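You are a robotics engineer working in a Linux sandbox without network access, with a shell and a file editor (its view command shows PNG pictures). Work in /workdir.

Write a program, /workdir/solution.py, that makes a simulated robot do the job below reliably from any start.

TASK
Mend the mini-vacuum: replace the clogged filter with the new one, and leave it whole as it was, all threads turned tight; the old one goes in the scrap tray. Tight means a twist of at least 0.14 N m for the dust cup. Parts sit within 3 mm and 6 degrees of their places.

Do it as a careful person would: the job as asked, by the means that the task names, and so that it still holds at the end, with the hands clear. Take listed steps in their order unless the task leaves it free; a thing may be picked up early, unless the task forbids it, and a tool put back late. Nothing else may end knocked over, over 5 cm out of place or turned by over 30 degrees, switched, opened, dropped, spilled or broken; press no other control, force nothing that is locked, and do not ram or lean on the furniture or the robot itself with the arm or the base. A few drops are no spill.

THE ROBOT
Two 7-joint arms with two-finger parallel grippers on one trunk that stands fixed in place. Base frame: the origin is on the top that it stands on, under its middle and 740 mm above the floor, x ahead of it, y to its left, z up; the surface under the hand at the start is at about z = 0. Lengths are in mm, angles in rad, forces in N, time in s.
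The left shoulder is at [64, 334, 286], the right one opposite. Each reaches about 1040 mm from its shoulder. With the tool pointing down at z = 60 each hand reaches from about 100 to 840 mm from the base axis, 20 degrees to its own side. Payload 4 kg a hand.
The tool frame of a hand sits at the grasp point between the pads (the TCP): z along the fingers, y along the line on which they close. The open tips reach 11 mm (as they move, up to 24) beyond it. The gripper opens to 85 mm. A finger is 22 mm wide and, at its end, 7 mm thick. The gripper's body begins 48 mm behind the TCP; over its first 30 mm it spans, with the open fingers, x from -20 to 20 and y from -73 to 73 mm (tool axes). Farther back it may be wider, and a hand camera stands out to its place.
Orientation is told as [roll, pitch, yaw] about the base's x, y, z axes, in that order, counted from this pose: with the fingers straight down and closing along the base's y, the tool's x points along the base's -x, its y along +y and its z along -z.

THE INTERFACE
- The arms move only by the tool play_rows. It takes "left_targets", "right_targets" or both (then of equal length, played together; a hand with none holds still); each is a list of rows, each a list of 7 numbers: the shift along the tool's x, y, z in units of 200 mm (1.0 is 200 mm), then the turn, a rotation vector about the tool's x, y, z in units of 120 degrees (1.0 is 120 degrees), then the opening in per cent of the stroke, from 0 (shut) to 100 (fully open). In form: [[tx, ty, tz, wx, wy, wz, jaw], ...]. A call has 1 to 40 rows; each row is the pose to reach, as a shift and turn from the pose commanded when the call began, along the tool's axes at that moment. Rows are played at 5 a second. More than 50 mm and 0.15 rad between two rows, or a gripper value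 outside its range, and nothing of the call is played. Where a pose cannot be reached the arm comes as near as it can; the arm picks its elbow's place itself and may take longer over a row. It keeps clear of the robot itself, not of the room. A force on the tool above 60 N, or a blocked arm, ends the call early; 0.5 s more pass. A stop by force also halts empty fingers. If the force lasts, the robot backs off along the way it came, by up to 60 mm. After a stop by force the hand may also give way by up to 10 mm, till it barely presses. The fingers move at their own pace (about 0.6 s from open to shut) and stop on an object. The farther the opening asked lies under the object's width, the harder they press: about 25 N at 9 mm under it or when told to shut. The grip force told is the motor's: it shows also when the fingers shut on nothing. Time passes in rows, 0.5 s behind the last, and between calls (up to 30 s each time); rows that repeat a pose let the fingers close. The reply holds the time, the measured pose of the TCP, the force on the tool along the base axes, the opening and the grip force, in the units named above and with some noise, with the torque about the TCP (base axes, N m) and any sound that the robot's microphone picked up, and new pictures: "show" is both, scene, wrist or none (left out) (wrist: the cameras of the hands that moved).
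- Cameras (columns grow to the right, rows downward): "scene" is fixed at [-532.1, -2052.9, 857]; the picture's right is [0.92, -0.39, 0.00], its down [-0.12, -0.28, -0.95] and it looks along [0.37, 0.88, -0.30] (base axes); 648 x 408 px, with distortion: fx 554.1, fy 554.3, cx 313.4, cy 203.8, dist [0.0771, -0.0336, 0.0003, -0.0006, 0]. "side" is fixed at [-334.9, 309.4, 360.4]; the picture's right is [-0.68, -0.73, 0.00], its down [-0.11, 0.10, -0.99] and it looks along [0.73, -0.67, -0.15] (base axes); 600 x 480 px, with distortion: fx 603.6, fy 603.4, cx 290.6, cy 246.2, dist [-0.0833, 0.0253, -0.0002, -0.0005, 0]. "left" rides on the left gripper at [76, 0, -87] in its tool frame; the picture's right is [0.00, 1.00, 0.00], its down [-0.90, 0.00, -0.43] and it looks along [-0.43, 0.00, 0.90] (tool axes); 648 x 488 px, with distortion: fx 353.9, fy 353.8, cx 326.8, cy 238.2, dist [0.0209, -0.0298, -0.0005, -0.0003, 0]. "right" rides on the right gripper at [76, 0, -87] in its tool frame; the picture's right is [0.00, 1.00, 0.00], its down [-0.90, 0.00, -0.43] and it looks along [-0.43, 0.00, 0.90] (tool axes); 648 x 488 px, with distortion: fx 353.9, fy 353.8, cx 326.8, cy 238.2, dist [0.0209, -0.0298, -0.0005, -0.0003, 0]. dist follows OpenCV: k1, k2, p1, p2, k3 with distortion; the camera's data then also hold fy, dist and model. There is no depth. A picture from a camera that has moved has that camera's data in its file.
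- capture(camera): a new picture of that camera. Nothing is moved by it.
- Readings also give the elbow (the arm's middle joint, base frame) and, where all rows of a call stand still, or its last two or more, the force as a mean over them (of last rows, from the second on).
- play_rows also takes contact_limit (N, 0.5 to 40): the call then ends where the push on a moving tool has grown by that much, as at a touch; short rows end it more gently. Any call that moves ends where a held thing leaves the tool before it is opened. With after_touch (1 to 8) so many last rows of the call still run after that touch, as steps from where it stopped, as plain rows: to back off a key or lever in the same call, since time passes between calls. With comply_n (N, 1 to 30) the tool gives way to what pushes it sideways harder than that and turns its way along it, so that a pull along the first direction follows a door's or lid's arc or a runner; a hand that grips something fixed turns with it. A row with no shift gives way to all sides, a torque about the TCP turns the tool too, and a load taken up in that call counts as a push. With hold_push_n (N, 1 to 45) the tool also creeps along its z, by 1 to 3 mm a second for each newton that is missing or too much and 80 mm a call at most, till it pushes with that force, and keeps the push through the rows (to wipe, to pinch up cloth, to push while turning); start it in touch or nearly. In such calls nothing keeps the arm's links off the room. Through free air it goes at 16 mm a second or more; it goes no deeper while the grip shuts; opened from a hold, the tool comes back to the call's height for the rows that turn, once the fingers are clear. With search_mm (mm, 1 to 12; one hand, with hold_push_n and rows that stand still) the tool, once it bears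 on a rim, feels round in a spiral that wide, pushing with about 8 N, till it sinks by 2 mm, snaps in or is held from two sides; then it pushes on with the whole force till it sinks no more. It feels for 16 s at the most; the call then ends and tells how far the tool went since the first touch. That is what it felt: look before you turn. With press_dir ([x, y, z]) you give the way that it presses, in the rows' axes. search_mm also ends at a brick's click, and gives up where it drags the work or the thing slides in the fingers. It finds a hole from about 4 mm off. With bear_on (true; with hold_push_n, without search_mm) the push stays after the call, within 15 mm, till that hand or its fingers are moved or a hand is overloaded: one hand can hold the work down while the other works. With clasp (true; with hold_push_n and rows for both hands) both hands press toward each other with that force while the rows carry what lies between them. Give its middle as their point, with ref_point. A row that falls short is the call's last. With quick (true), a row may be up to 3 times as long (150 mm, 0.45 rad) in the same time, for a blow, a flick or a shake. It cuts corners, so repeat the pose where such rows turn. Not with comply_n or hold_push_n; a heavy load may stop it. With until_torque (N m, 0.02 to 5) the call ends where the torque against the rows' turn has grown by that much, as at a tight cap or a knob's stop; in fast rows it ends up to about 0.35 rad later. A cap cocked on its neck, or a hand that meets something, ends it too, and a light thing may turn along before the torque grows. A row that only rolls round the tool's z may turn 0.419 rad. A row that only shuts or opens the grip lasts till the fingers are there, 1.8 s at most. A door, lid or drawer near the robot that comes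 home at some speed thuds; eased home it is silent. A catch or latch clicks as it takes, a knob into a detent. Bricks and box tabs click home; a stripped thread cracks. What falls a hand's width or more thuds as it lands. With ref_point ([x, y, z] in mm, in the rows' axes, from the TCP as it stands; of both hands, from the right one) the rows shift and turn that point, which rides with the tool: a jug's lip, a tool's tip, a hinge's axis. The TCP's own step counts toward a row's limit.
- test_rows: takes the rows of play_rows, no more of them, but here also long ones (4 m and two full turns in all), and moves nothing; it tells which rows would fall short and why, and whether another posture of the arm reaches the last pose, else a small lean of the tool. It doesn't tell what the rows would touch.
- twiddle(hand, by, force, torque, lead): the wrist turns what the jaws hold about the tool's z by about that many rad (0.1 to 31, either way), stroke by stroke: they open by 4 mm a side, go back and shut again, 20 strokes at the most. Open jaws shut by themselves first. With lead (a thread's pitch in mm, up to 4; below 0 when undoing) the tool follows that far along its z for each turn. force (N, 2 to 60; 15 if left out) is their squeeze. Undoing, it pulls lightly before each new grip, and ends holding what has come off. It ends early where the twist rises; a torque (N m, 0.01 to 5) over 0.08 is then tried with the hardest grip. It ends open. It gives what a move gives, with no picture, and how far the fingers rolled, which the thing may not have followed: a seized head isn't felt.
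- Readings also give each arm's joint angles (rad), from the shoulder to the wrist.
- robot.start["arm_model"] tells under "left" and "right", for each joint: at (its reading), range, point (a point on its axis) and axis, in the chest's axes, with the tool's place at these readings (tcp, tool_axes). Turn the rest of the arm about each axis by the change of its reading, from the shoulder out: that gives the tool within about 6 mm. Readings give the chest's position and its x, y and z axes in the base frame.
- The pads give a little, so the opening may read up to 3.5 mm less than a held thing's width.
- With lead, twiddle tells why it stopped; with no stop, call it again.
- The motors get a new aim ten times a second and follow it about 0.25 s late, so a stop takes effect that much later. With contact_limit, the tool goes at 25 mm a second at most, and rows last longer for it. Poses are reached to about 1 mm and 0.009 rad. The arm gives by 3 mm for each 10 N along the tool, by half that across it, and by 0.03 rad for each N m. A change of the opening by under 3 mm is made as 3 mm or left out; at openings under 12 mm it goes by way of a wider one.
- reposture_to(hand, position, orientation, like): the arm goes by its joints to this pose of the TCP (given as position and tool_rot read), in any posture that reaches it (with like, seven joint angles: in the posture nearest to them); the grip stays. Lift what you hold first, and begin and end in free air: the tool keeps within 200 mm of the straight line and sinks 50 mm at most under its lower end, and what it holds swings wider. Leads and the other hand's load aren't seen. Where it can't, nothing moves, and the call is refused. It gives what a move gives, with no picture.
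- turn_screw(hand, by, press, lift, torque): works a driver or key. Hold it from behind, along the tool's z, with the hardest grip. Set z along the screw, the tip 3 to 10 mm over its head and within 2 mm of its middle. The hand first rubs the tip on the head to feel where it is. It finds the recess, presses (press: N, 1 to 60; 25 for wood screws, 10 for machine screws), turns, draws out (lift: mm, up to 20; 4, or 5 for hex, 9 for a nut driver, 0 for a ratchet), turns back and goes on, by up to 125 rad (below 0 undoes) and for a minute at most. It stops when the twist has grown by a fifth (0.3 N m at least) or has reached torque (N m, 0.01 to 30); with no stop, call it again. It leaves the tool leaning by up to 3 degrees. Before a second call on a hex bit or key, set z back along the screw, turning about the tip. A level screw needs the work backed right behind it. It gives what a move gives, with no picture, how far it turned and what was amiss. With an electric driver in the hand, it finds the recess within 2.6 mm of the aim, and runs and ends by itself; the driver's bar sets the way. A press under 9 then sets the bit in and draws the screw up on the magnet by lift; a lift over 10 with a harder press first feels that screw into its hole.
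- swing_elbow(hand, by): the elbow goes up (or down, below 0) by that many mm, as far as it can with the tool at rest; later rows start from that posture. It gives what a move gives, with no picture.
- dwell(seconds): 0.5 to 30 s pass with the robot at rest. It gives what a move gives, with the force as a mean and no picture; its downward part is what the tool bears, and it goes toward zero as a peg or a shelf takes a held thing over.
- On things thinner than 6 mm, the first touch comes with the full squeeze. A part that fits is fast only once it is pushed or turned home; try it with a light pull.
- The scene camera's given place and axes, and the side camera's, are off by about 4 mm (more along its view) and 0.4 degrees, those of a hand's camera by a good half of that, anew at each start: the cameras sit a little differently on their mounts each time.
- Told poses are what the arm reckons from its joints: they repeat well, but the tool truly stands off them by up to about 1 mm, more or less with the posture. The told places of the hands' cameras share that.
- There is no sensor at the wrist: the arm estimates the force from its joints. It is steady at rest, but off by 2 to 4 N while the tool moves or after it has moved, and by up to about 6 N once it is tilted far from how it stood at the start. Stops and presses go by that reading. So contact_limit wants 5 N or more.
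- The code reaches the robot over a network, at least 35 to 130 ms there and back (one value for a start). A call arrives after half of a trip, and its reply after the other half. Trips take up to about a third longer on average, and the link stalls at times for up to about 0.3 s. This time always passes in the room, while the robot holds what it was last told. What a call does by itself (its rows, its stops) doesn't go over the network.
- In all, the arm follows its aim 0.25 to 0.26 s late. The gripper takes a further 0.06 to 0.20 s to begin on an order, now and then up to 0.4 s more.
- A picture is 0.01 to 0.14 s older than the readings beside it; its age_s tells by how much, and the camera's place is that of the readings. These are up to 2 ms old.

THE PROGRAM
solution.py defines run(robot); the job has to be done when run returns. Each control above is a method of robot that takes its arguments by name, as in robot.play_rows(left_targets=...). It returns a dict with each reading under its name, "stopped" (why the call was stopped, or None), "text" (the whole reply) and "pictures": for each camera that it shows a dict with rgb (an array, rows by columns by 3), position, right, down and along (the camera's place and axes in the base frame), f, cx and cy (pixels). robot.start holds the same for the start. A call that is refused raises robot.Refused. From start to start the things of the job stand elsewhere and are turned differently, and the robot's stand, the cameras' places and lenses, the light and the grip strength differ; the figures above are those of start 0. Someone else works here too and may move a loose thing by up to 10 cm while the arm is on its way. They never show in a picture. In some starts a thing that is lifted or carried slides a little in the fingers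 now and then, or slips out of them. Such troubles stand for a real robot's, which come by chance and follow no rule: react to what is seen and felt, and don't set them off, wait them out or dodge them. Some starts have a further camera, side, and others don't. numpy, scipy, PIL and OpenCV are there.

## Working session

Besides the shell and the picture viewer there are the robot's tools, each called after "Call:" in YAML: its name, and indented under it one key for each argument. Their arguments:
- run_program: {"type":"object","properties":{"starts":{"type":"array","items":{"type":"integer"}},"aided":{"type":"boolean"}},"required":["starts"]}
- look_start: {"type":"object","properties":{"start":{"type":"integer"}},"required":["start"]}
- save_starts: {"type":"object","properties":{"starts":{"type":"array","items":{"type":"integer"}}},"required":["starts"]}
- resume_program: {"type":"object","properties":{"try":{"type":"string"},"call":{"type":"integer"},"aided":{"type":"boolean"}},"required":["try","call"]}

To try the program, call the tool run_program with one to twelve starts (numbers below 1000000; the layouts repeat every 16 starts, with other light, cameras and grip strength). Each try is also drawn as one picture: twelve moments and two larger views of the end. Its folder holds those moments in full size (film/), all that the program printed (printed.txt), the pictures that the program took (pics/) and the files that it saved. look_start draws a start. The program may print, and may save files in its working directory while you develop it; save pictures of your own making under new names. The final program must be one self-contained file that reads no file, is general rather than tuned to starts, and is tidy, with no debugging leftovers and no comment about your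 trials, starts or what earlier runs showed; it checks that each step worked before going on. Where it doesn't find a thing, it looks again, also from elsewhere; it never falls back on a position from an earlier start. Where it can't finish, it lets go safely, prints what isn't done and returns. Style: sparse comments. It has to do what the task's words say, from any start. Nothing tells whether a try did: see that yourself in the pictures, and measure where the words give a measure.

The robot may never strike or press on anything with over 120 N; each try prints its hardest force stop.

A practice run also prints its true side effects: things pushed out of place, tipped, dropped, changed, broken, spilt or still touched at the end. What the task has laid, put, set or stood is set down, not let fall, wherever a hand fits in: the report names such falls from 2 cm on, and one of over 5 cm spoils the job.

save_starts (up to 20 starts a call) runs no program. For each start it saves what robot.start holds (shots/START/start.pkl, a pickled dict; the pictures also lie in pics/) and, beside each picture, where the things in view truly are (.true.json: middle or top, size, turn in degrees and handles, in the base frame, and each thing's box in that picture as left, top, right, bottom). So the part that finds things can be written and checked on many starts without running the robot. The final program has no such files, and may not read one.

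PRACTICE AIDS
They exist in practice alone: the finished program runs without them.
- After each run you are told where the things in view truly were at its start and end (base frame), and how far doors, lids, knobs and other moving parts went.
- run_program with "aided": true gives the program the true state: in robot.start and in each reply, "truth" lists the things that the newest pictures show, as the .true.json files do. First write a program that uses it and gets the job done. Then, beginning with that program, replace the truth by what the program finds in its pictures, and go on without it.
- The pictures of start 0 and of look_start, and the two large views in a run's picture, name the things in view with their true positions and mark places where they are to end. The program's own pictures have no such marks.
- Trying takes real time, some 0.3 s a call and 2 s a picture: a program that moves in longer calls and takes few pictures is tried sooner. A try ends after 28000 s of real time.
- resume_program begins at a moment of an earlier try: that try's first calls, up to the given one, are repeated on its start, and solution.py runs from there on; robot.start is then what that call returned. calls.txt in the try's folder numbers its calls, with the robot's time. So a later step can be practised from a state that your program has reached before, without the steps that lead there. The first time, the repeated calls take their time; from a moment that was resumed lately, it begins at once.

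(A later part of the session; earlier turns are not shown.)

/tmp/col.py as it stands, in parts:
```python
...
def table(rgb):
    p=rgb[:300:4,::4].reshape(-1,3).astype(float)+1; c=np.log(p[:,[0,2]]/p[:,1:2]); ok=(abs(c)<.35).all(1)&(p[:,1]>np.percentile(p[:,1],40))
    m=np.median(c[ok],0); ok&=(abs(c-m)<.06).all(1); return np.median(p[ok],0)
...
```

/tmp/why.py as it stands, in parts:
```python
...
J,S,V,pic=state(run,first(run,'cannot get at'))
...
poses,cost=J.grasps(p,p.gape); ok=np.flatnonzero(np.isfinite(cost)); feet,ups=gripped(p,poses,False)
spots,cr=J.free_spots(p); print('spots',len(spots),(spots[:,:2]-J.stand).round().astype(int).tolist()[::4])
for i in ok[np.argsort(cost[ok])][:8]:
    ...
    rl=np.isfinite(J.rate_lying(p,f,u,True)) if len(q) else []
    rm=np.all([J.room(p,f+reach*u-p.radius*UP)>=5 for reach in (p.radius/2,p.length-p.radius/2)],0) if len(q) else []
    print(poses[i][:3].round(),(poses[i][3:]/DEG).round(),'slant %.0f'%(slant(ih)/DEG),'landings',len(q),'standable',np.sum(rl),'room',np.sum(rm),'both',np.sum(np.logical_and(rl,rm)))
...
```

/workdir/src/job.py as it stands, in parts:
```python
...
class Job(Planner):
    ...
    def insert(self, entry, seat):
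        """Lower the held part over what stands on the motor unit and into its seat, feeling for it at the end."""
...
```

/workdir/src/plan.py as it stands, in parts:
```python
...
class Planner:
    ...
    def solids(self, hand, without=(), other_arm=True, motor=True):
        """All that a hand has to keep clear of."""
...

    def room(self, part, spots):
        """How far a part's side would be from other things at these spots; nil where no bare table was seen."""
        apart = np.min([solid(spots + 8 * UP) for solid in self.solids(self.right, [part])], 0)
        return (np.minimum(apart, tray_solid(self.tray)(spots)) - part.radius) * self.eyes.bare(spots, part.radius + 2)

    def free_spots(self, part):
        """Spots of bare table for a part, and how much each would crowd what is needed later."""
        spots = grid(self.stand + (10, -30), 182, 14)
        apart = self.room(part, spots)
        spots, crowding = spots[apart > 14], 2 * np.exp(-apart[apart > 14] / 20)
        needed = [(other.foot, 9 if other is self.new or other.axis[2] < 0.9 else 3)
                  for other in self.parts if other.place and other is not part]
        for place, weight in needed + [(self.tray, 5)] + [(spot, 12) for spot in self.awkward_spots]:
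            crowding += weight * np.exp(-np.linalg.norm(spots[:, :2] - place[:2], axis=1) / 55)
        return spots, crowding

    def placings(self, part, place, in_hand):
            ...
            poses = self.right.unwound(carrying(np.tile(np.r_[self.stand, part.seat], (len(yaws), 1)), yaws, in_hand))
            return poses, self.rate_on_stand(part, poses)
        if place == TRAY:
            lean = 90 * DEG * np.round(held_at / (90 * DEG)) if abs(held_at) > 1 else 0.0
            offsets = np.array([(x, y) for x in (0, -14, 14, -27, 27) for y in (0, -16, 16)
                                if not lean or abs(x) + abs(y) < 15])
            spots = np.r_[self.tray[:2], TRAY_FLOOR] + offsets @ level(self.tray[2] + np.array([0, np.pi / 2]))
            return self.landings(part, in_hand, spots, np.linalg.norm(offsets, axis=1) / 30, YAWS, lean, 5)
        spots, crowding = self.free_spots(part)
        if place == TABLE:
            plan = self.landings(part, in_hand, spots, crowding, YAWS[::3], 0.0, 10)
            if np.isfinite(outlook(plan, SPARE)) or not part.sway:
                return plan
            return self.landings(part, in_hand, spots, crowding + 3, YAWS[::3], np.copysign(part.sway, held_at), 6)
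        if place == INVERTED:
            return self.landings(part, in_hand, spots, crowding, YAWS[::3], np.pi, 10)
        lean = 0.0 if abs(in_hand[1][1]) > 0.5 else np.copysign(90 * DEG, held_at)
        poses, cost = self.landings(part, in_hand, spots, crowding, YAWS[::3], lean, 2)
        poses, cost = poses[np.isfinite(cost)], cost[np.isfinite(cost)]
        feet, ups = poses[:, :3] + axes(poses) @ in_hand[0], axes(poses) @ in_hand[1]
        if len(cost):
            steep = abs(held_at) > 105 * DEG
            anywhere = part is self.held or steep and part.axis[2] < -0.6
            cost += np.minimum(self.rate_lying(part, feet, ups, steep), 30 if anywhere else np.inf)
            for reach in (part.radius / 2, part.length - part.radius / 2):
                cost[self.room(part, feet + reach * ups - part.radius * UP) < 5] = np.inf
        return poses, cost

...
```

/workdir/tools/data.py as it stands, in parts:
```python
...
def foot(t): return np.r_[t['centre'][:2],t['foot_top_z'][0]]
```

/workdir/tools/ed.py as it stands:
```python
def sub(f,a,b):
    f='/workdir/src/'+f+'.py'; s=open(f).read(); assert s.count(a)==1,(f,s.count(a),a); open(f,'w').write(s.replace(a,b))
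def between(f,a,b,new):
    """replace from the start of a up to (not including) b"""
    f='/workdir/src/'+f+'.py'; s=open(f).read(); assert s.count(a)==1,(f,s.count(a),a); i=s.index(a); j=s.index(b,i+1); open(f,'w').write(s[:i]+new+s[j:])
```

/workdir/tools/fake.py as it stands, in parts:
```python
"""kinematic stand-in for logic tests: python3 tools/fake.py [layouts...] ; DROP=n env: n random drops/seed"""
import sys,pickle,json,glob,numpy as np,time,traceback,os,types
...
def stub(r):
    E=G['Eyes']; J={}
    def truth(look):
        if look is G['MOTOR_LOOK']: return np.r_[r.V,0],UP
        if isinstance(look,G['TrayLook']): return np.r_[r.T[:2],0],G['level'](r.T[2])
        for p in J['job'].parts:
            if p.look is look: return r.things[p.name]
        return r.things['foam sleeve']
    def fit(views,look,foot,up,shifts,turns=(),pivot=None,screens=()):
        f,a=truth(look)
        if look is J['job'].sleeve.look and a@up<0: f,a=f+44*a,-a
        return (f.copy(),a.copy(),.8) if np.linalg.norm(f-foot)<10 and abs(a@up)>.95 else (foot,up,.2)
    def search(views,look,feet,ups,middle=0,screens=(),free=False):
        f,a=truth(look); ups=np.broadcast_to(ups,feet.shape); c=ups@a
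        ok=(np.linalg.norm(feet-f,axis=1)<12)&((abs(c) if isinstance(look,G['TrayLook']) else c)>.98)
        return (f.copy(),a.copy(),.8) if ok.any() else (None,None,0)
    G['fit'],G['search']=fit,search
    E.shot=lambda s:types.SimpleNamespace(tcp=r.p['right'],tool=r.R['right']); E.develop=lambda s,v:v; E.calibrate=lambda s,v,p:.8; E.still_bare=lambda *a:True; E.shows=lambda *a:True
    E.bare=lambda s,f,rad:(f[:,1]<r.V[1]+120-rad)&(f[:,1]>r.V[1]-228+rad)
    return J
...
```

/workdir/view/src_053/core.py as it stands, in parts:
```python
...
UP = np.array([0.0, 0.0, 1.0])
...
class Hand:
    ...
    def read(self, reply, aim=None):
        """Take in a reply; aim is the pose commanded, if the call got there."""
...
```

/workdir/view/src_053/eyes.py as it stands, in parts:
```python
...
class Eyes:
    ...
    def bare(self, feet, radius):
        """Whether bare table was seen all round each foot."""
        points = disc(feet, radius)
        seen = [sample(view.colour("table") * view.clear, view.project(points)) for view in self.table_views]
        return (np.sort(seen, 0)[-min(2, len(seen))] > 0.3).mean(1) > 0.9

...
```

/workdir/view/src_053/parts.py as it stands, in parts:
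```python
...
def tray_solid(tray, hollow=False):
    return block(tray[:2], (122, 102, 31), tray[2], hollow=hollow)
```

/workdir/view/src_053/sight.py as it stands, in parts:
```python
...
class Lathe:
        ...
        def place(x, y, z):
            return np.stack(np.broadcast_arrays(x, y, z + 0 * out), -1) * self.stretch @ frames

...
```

```bash
cd /workdir && python3 - <<'EOF'
import sys; sys.path.insert(0,'tools')
from ed import *
sub('eyes','''        """Whether bare table was seen all round each foot."""''','''        """The share of the ground round each foot that was seen to be bare table."""''')
sub('eyes','''> 0.3).mean(1) > 0.9''','''> 0.3).mean(1)''')
sub('plan','''    def room(self, part, spots):
        """How far a part's side would be from other things at these spots; nil where no bare table was seen."""
        apart = np.min([solid(spots + 8 * UP) for solid in self.solids(self.right, [part])], 0)
        return (np.minimum(apart, tray_solid(self.tray)(spots)) - part.radius) * self.eyes.bare(spots, part.radius + 2)

    def free_spots(self, part):''','''    def room(self, part, spots, place):
        """How far a part's side would be from other things at these spots; nil where no bare table was seen.
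        Laid flat, it may cross a marking."""
        apart = np.min([solid(spots + 8 * UP) for solid in self.solids(self.right, [part])], 0)
        bare = self.eyes.bare(spots, part.radius + 2) > (0.65 if place == FLAT else 0.9)
        return (np.minimum(apart, tray_solid(self.tray)(spots)) - part.radius) * bare

    def free_spots(self, part, place):''')
sub('plan','''        apart = self.room(part, spots)
''','''        apart = self.room(part, spots, place)
''')
sub('plan','''        for place, weight in needed + [(self.tray, 5)] + [(spot, 12) for spot in self.awkward_spots]:
            crowding += weight * np.exp(-np.linalg.norm(spots[:, :2] - place[:2], axis=1) / 55)''','''        for point, weight in needed + [(self.tray, 5)] + [(spot, 12) for spot in self.awkward_spots]:
            crowding += weight * np.exp(-np.linalg.norm(spots[:, :2] - point[:2], axis=1) / 55)''')
sub('plan','''self.free_spots(part)''','''self.free_spots(part, place)''')
sub('plan','''part.radius * UP) < 5] = np.inf''','''part.radius * UP, place) < 5] = np.inf''')
p='tools/fake.py'; s=open(p).read()
s=s.replace("E.bare=lambda s,f,rad:(f[:,1]<r.V[1]+120-rad)&(f[:,1]>r.V[1]-228+rad)","E.bare=lambda s,f,rad:np.where((f[:,1]<r.V[1]+120-rad)&(f[:,1]>r.V[1]-205+rad),1,.75)")
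open(p,'w').write(s)
EOF
sed -i 's/J.free_spots(p)/J.free_spots(p,FLAT)/; s/p.radius\*UP)>=5/p.radius*UP,FLAT)>=5/' /tmp/why.py; python3 /tmp/why.py 054_start557 cup | grep "table \|flat \|slant"; SD=100 TAKES='[2,9]' python3 tools/drops.py 10 13 | grep -v ",up)" | cut -c1-330
```

```text
[ 280.3 -249.7] [ 239.5 -421.9   28. ] [-0.95 -0.31  0.  ] table [('dust', 'table'), ('mesh', 'stand'), ('foam', 'stand'), ('clog', 'tray'), ('new ', 'stand')]
  table inf
  flat 22.877858825763898
  table inf
  flat 23.157903355424093
[ 215. -430.   36.] [198.  30.] slant 120 landings 489 standable 69 room 276 both 15
[ 215. -430.   36.] [198.  20.] slant 110 landings 662 standable 133 room 357 both 23
[ 215. -430.   36.] [198.  40.] slant 130 landings 260 standable 4 room 151 both 4
[ 198. -433.   36.] [216.  40.] slant 130 landings 358 standable 14 room 199 both 3
[ 214. -428.   36.] [216.  40.] slant 130 landings 267 standable 7 room 157 both 5
[ 186. -437.   36.] [216.  50.] slant 140 landings 247 standable 8 room 126 both 4
[ 215. -429.   36.] [216.  30.] slant 120 landings 495 standable 69 room 279 both 15
[ 198. -433.   36.] [216.  50.] slant 140 landings 187 standable 5 room 99 both 4
13 2 1 0s dus DROP(-64,-126,61) || dus g[0, 0] the hand canno FAIL Trouble('the hand cannot get at the dust cup')
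13 2 2 1s dus DROP(63,-195,7) || dus g[0, 0] the hand canno FAIL Trouble('the hand cannot get at the dust cup')
13 2 3 2s dus DROP(-12,-115,-29) t:dus(-21,-112)133/40_ p:dus(141,76)-54/-50 || 
13 2 4 9s dus DROP(-90,-95,-155) t:dus(-81,-93)-173/30_ p:dus(150,44)90/30_ t:dus(150,44)90/-40_ p:dus(-166,31)-144/50 || 
13 2 5 12s dus DROP(-36,-198,162) t:dus(-39,-197)-180/20_ p:dus(150,57)90/20_ t:dus(150,44)90/-40_ p:dus(-166,31)-144/50 || 
13 2 9 3s dus DROP(-68,51,33) t:dus(-101,29)-147/20_ p:dus(-44,-184)180/20_ t:dus(-14,-184)180/40_ p:dus(141,76)-54/-50 || 
13 9 0 7s dus DROP(-67,-130,131) t:dus(-61,-137)131/20_ p:dus(139,45)108/20_ t:dus(139,45)108/-30_ p:dus(-180,82)-0/60 || 
13 9 1 0s dus DROP(-148,-111,-107) || dus g[0, 0] the hand canno FAIL Trouble('the hand cannot get at the dust cup')
13 9 5 1s dus DROP(-77,-155,33) t:dus(-85,-160)-146/40_ p:dus(127,76)-54/-50 || 
13 9 7 1s dus DROP(-52,-153,-119) t:dus(-30,-120)78/50_ p:dus(126,76)-54/-40 || 
13 9 8 1s dus DROP(-6,-142,36) t:dus(-14,-148)-143/40_ p:dus(127,76)-54/-50 || 
13 9 9 7s dus DROP(-60,-156,94) t:dus(-59,-166)95/30_ p:dus(139,45)108/30_ t:dus(139,45)108/-30_ p:dus(-180,82)-0/60 || 
```

```bash
cd /workdir && ls && wc -l src/*.py && awk 'length>120 {print FILENAME": "FNR}' src/{core,sight,parts,eyes,plan,job}.py | head; cat build.sh
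```

```text
build.sh
ex.py
lib0.py
pics
runs
shots
solution.py
src
start0
tools
view
  303 src/core.py
   90 src/dev.py
   15 src/exp.py
  104 src/eyes.py
  651 src/job.py
  106 src/parts.py
  305 src/plan.py
  274 src/sight.py
   24 src/truth_eyes.py
 1872 total
#!/bin/bash
# build.sh dev|final
cd /workdir/src
case $1 in
 dev) cat core.py sight.py parts.py eyes.py plan.py job.py dev.py ;;
 final) cat core.py sight.py parts.py eyes.py plan.py job.py ;;
esac > ../solution.py
python3 -c "import ast;ast.parse(open('/workdir/solution.py').read())" && wc -l ../solution.py
```

```bash
cd /workdir && cat src/core.py
```

```text
"""Replace the filter of the mini-vacuum.

The left hand keeps the motor unit from spinning, the right hand does the rest and looks with its camera.
A pose is (x, y, z, yaw, tilt): the jaws always close level, and a positive tilt swings the fingers toward yaw.
"""
from contextlib import suppress
from dataclasses import dataclass
from itertools import product

import cv2
import numpy as np
from scipy.optimize import least_squares
from scipy.spatial.transform import Rotation

DEG = np.pi / 180
UP = np.array([0.0, 0.0, 1.0])
LEVEL = np.eye(3)[:2]
DOWNWARD = np.diag([-1.0, 1.0, -1.0])
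UPPER_ARM, FOREARM, WRIST = 421.0, 314.0, 309.5
GATE = 85.0


class Trouble(Exception):
    """A step did not work."""


class NoWay(Trouble):
    """The hand cannot get there."""


class Stranded(Trouble):
    """Trying again would not help."""


def wrap(angle):
    return (angle + np.pi) % (2 * np.pi) - np.pi


def unit(v):
    return v / np.maximum(np.linalg.norm(v, axis=-1, keepdims=True), 1e-9)


def dot(a, b):
    return (a * b).sum(-1)


def level(angles):
    return np.stack([np.cos(angles), np.sin(angles), 0 * angles], -1)


def axes(pose):
    """Tool axes of poses, as columns."""
    c, s = np.cos(pose[..., 3]), np.sin(pose[..., 3])
    ct, st = np.cos(pose[..., 4]), np.sin(pose[..., 4])
    return np.stack([np.stack([-ct * c, -ct * s, -st], -1), np.stack([-s, c, 0 * s], -1),
                     np.stack([st * c, st * s, -ct], -1)], -1)


def shifted(pose, by):
    return pose + np.r_[by, 0, 0]


def raised(pose, by):
    return shifted(pose, by * UP)


def cylinder(foot, radius, height, axis=UP):
    def distance(p):
        along = (p - foot) @ axis
        out = np.sqrt(np.maximum(dot(p - foot, p - foot) - along ** 2, 0))
        return np.maximum(out - radius, np.maximum(along - height, -along))
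    return distance


def block(middle, size, yaw=0.0, ramp=False, hollow=False):
    """A box on the table; a ramp rises along its x, a hollow one is only its walls."""
    c, s = np.cos(yaw), np.sin(yaw)

    def distance(p):
        dx, dy = p[..., 0] - middle[0], p[..., 1] - middle[1]
        x, y = c * dx + s * dy, c * dy - s * dx
        side = np.maximum(abs(x) - size[0] / 2, abs(y) - size[1] / 2)
        gap = np.maximum(np.maximum(side, -side - 4) if hollow else side, p[..., 2] - size[2])
        if ramp:
            gap = np.maximum(gap, (p[..., 2] * size[0] - (x + size[0] / 2) * size[2]) / np.hypot(size[0], size[2]))
        return gap
    return distance


def balls(centres, radii):
    def distance(p):
        square = dot(p, p)[..., None] - 2 * p @ centres.T + dot(centres, centres)
        return (np.sqrt(np.maximum(square, 0)) - radii).min(-1)
    return distance


def fingertip(opening):
    return np.interp(opening, [0, 26, 56, 70, 85], [24, 23.5, 21, 17, 11])


def hand_balls(opening):
    """The gripper with its camera and wrist as balls (x, y, z, radius) in the tool frame."""
    half, tip = opening / 2, fingertip(opening)
    shape = [(0, 0, -85, 37), (50, 0, -102, 20), (-38, 0, -100, 25), (58, 0, -150, 26)]
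    shape += [(x, 0, z, 16) for x in (73, 90) for z in (-91, -106)]
    shape += [(0, 0, z, 38) for z in (-115, -145, -175)] + [(0, 0, z, 44) for z in (-215, -260, -305)]
    for side in (-1, 1):
        shape += [(x, side * (half + 6), tip - back, 7.5) for x in (-5, 5) for back in (7, 18, 29)]
        shape += [(0, side * (half + 14), tip - 47, 19), (0, side * (half / 2 + 36), tip - 72, 19),
                  (0, side * (half / 4 + 45), -80, 19), (56, side * 23, -150, 26), (22, side * 23, -150, 26)]
    return np.array(shape, float)


class Hand:
    """One arm: its readings, its reach and its moves."""

    def __init__(self, robot, side):
        self.robot, self.side = robot, side
        start = robot.start
        base = np.array(start["arm_model"][side]["point"][0]) + start["chest position"]
        self.shoulder = np.array([base[0], base[1], start["chest position"][2]])
        self.read(start)
        self.jaw, self.shut = self.opening, 0.0

    def read(self, reply, aim=None):
        """Take in a reply; aim is the pose commanded, if the call got there."""
        position = np.array(reply[self.side + "_position"], float)
        self.rotation = Rotation.from_euler("xyz", reply[self.side + "_tool_rot"]).as_matrix() @ DOWNWARD
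        _, y, z = self.rotation.T
        yaw = np.arctan2(-y[0], y[1])
        self.pose = self.unwound(np.r_[position, yaw, np.arctan2(z[0] * np.cos(yaw) + z[1] * np.sin(yaw), -z[2])])
        self.opening, self.joints = reply[self.side + "_opening"], reply[self.side + "_joint angles"]
        self.elbow = reply[self.side + "_elbow"]
        self.aim = self.pose.copy() if aim is None else aim.copy()
        self.aim_rotation = self.rotation if aim is None else axes(aim)

    def posture(self, pose):
        """Elbow, wrist and the wrist's three angles, with the elbow up."""
        tool = axes(pose)
        wrist = pose[..., :3] - WRIST * tool[..., 2]
        reach = wrist - self.shoulder
        span = np.linalg.norm(reach, axis=-1)
        out = unit(reach * [1, 1, 0])
        rise = np.arcsin(reach[..., 2] / span) + np.arccos(
            np.clip((UPPER_ARM ** 2 + span ** 2 - FOREARM ** 2) / (2 * UPPER_ARM * span), -1, 1))
        elbow = self.shoulder + UPPER_ARM * (np.cos(rise)[..., None] * out + np.sin(rise)[..., None] * UP)
        fore, elbow_axis = unit(wrist - elbow), np.cross(UP, out)
        hinge = unit(np.cross(fore, tool[..., 2]) + 0.02 * elbow_axis)
        bent_over = pose[..., 4] < -1 if self.side == "left" else dot(hinge, elbow_axis) < 0
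        hinge = hinge * np.where(bent_over, -1, 1)[..., None]
        swivel = np.arccos(np.clip(dot(hinge, elbow_axis), -1, 1))
        bend = np.arccos(np.clip(dot(fore, tool[..., 2]), -1, 1))
        roll = np.arctan2(dot(np.cross(hinge, tool[..., 1]), tool[..., 2]), -dot(hinge, tool[..., 1]))
        rough = pose[..., 3] - np.arctan2(out[..., 1], out[..., 0]) - np.pi
        return elbow, wrist, swivel, bend, rough + wrap(roll - rough)

    def unwound(self, poses):
        """The same poses with the yaw that the last joint reaches them at."""
        poses = np.array(poses, float)
        roll = self.posture(poses)[4]
        poses[..., 3] += wrap(roll) - roll
        return poses

    def strain(self, poses):
        """How awkward poses are for the arm; infinite where it cannot take them."""
        _, wrist, swivel, bend, roll = self.posture(poses)
        span = np.linalg.norm(wrist - self.shoulder, axis=-1)
        cost = 0.1 * roll ** 2 + np.maximum(abs(roll) - 2, 0) * 3 + np.maximum(285 - span, 0) / 25
        if self.side == "right":
            cost += swivel ** 2 * np.where(bend < 0.6, 2, 0.5)
        return np.where((span > 254) & (span < 715) & (bend < 1.95) & (abs(roll) < 2.85), cost, np.inf)

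    def body(self, poses, opening, load=None):
        """Centres and radii of the balls that make up forearm, hand and load."""
        shape = hand_balls(opening)
        if load is not None:
            shape = np.vstack([shape, load])
        centres = poses[..., None, :3] + shape[:, :3] @ np.swapaxes(axes(poses), -1, -2)
        elbow, wrist = self.posture(poses)[:2]
        links = [wrist + (elbow - wrist) * share for share in (0.2, 0.4, 0.6, 0.8, 1.0)]
        return np.concatenate([centres, np.stack(links, -2)], -2), np.r_[shape[:, 3], [48] * len(links)]

    def rows(self, poses, jaw):
        turns = Rotation.from_matrix(self.aim_rotation.T @ axes(poses)).as_rotvec()
        for before, turn in zip(turns, turns[1:]):
            if np.linalg.norm(turn - before) > np.pi:
                turn -= 2 * np.pi * unit(turn)
        shifts = (poses[:, :3] - self.aim[:3]) @ self.aim_rotation / 200
        return np.c_[shifts, turns / (120 * DEG), np.full(len(poses), min(jaw / 0.85, 100))].tolist()

    def holds(self):
        return self.opening > self.shut + 8

    def play(self, poses, jaw=None, **options):
        """Play poses as rows; returns why they were cut short, or None."""
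        self.jaw = self.jaw if jaw is None else jaw
        while len(poses):
            batch = poses[:40]
            reply = self.robot.play_rows(**{self.side + "_targets": self.rows(batch, self.jaw)}, **options)
            stop = reply["stopped"] or ("out of reach" if "out of reach" in reply["text"] else None)
            self.read(reply, None if stop or "hold_push_n" in options else batch[-1])
            if stop and not ("left the tool" in stop and self.holds()):
                return stop
            done = np.linalg.norm((batch - self.pose) * [1, 1, 1, 200, 200], axis=1).argmin() + 1 if stop else 40
            poses = poses[done:]
        return None

    def move(self, *stops, step=30.0, turn=0.13, rest=0, **options):
        """Go straight from stop to stop."""
        poses = []
        for a, b in zip((self.aim,) + stops, stops):
            count = int(max(1, np.ceil(np.linalg.norm((b - a)[:3]) / step), np.ceil(np.hypot(*(b - a)[3:]) / turn)))
            poses += list(np.linspace(a, b, count + 1)[1:])
        return self.play(np.array(poses + [stops[-1]] * rest), **options)

    def reckon(self):
        """In free air the reading tells what is commanded, which is not known well after a stop or a push."""
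        shift = self.pose - self.aim
        turn = Rotation.from_matrix(self.aim_rotation.T @ self.rotation).as_rotvec()
        self.aim = self.aim + shift * np.clip(np.linalg.norm(shift[:3]) / 2, 0.3, 1)
        turn *= np.clip(np.linalg.norm(turn) / 0.02, 0.3, 1)
        self.aim_rotation = self.aim_rotation @ Rotation.from_rotvec(turn).as_matrix()

    def trim(self, pose):
        """In free air, take out the error that is left at a pose."""
        if np.linalg.norm(self.pose[:3] - pose[:3]) > 0.8:
            self.reckon()
            self.move(pose, rest=1)

    def grip(self, jaw):
        self.play(self.aim[None], jaw)
        return self.opening

    def call(self, name, **arguments):
        reply = getattr(self.robot, name)(hand=self.side, **arguments)
        self.read(reply)
        return reply

    def reposture(self, pose, like):
        turn = Rotation.from_matrix(axes(pose) @ DOWNWARD).as_euler("xyz")
        self.call("reposture_to", position=pose[:3].tolist(), orientation=turn.tolist(), like=like)

    def lift_elbow(self):
        """Clearances are reckoned with the elbow up, but the arm may let it sink on its way."""
        sunk = self.posture(self.pose)[0][2] - self.elbow[2]
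        if sunk > 80:
            self.call("swing_elbow", by=float(sunk))

    def can_follow(self, poses):
        some = poses[np.unique(np.linspace(0, len(poses) - 1, 40).round().astype(int))]
        reply = self.robot.test_rows(**{self.side + "_targets": self.rows(some, self.jaw)})
        return "fall short" not in reply["text"]

    def line(self, a, b):
        """Poses from a to b, swinging round the arm's own base."""
        ends = np.array([a, b], float)
        reach = ends[:, :2] - self.shoulder[:2]
        ends[:, 0], ends[:, 1] = np.hypot(*reach.T), np.arctan2(reach[:, 1], reach[:, 0])
        change = ends[1] - ends[0]
        length = np.linalg.norm([change[0], change[1] * ends[:, 0].max(), change[2]])
        count = int(max(1, np.ceil(length / 28), np.ceil(np.hypot(*change[3:]) / 0.13)))
        poses = ends[0] + np.arange(1, count + 1)[:, None] / count * change
        poses[:, :2] = self.shoulder[:2] + poses[:, :1] * np.c_[np.cos(poses[:, 1]), np.sin(poses[:, 1])]
        return poses


def clearance(hand, poses, opening, solids, load=None, floor=-3.0):
    """Least distance from the arm at each pose to the solids and to a floor."""
    centres, radii = hand.body(poses, opening, load)
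    least = (centres[..., 2] - radii).min(-1) - floor
    for solid in solids:
        least = np.minimum(least, (solid(centres) - radii).min(-1))
    return least


def routes(hand, goal, solids, load=None):
    """Clear ways for the hand to a pose, low and short ones first."""
    start = hand.aim
    opening = max(hand.jaw, hand.opening)
    at_ends = clearance(hand, np.array([start, goal]), opening, solids, load) - 1.5
    ways = [[]] if np.linalg.norm((goal - start)[:2]) < 80 or min(start[2], goal[2]) > 190 else []
    for height in (190, 230, 270, 320, 370, 420):
        ups = []
        for end in (start, goal):
            rise, back = max(height - end[2], 0), -axes(end)[:, 2]
            ups.append([raised(end, rise)] + ([shifted(end, back * rise / back[2])] if 0.4 < back[2] < 0.99 else []))
        ways += [[a, b] for a in ups[0] for b in ups[1]]
    dice = np.random.default_rng(0)
    for count in range(300):
        via = (start + goal) / 2 + dice.normal(size=5) * [90, 90, 0, 0.6, 0.2]
        via[2] = dice.uniform(250, 450)
        lift = dice.uniform(0, 1, 2) * np.maximum(via[2] - [start[2], goal[2]], 0)
        turning = [np.r_[via[:3], end[3], 0] for end in (start, goal)] if count % 2 else [via]
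        ways.append([raised(start, lift[0]), *turning, raised(goal, lift[1])])
    for margin in (25, 12):
        for way in ways:
            stops = [start] + way + [goal]
            poses = np.vstack([hand.line(a, b) for a, b in zip(stops, stops[1:]) if abs(a - b).max() > 1e-6] or [goal])
            away = [np.linalg.norm(poses[:, :3] - end[:3], axis=1) for end in (start, goal)]
            need = np.minimum(margin, np.minimum(at_ends[0] + away[0] / 8, at_ends[1] + away[1] / 8))
            if np.isfinite(hand.strain(poses[away[0] > 20])).all() and (
                    clearance(hand, poses, opening, solids, load) >= need).all():
                yield poses
```

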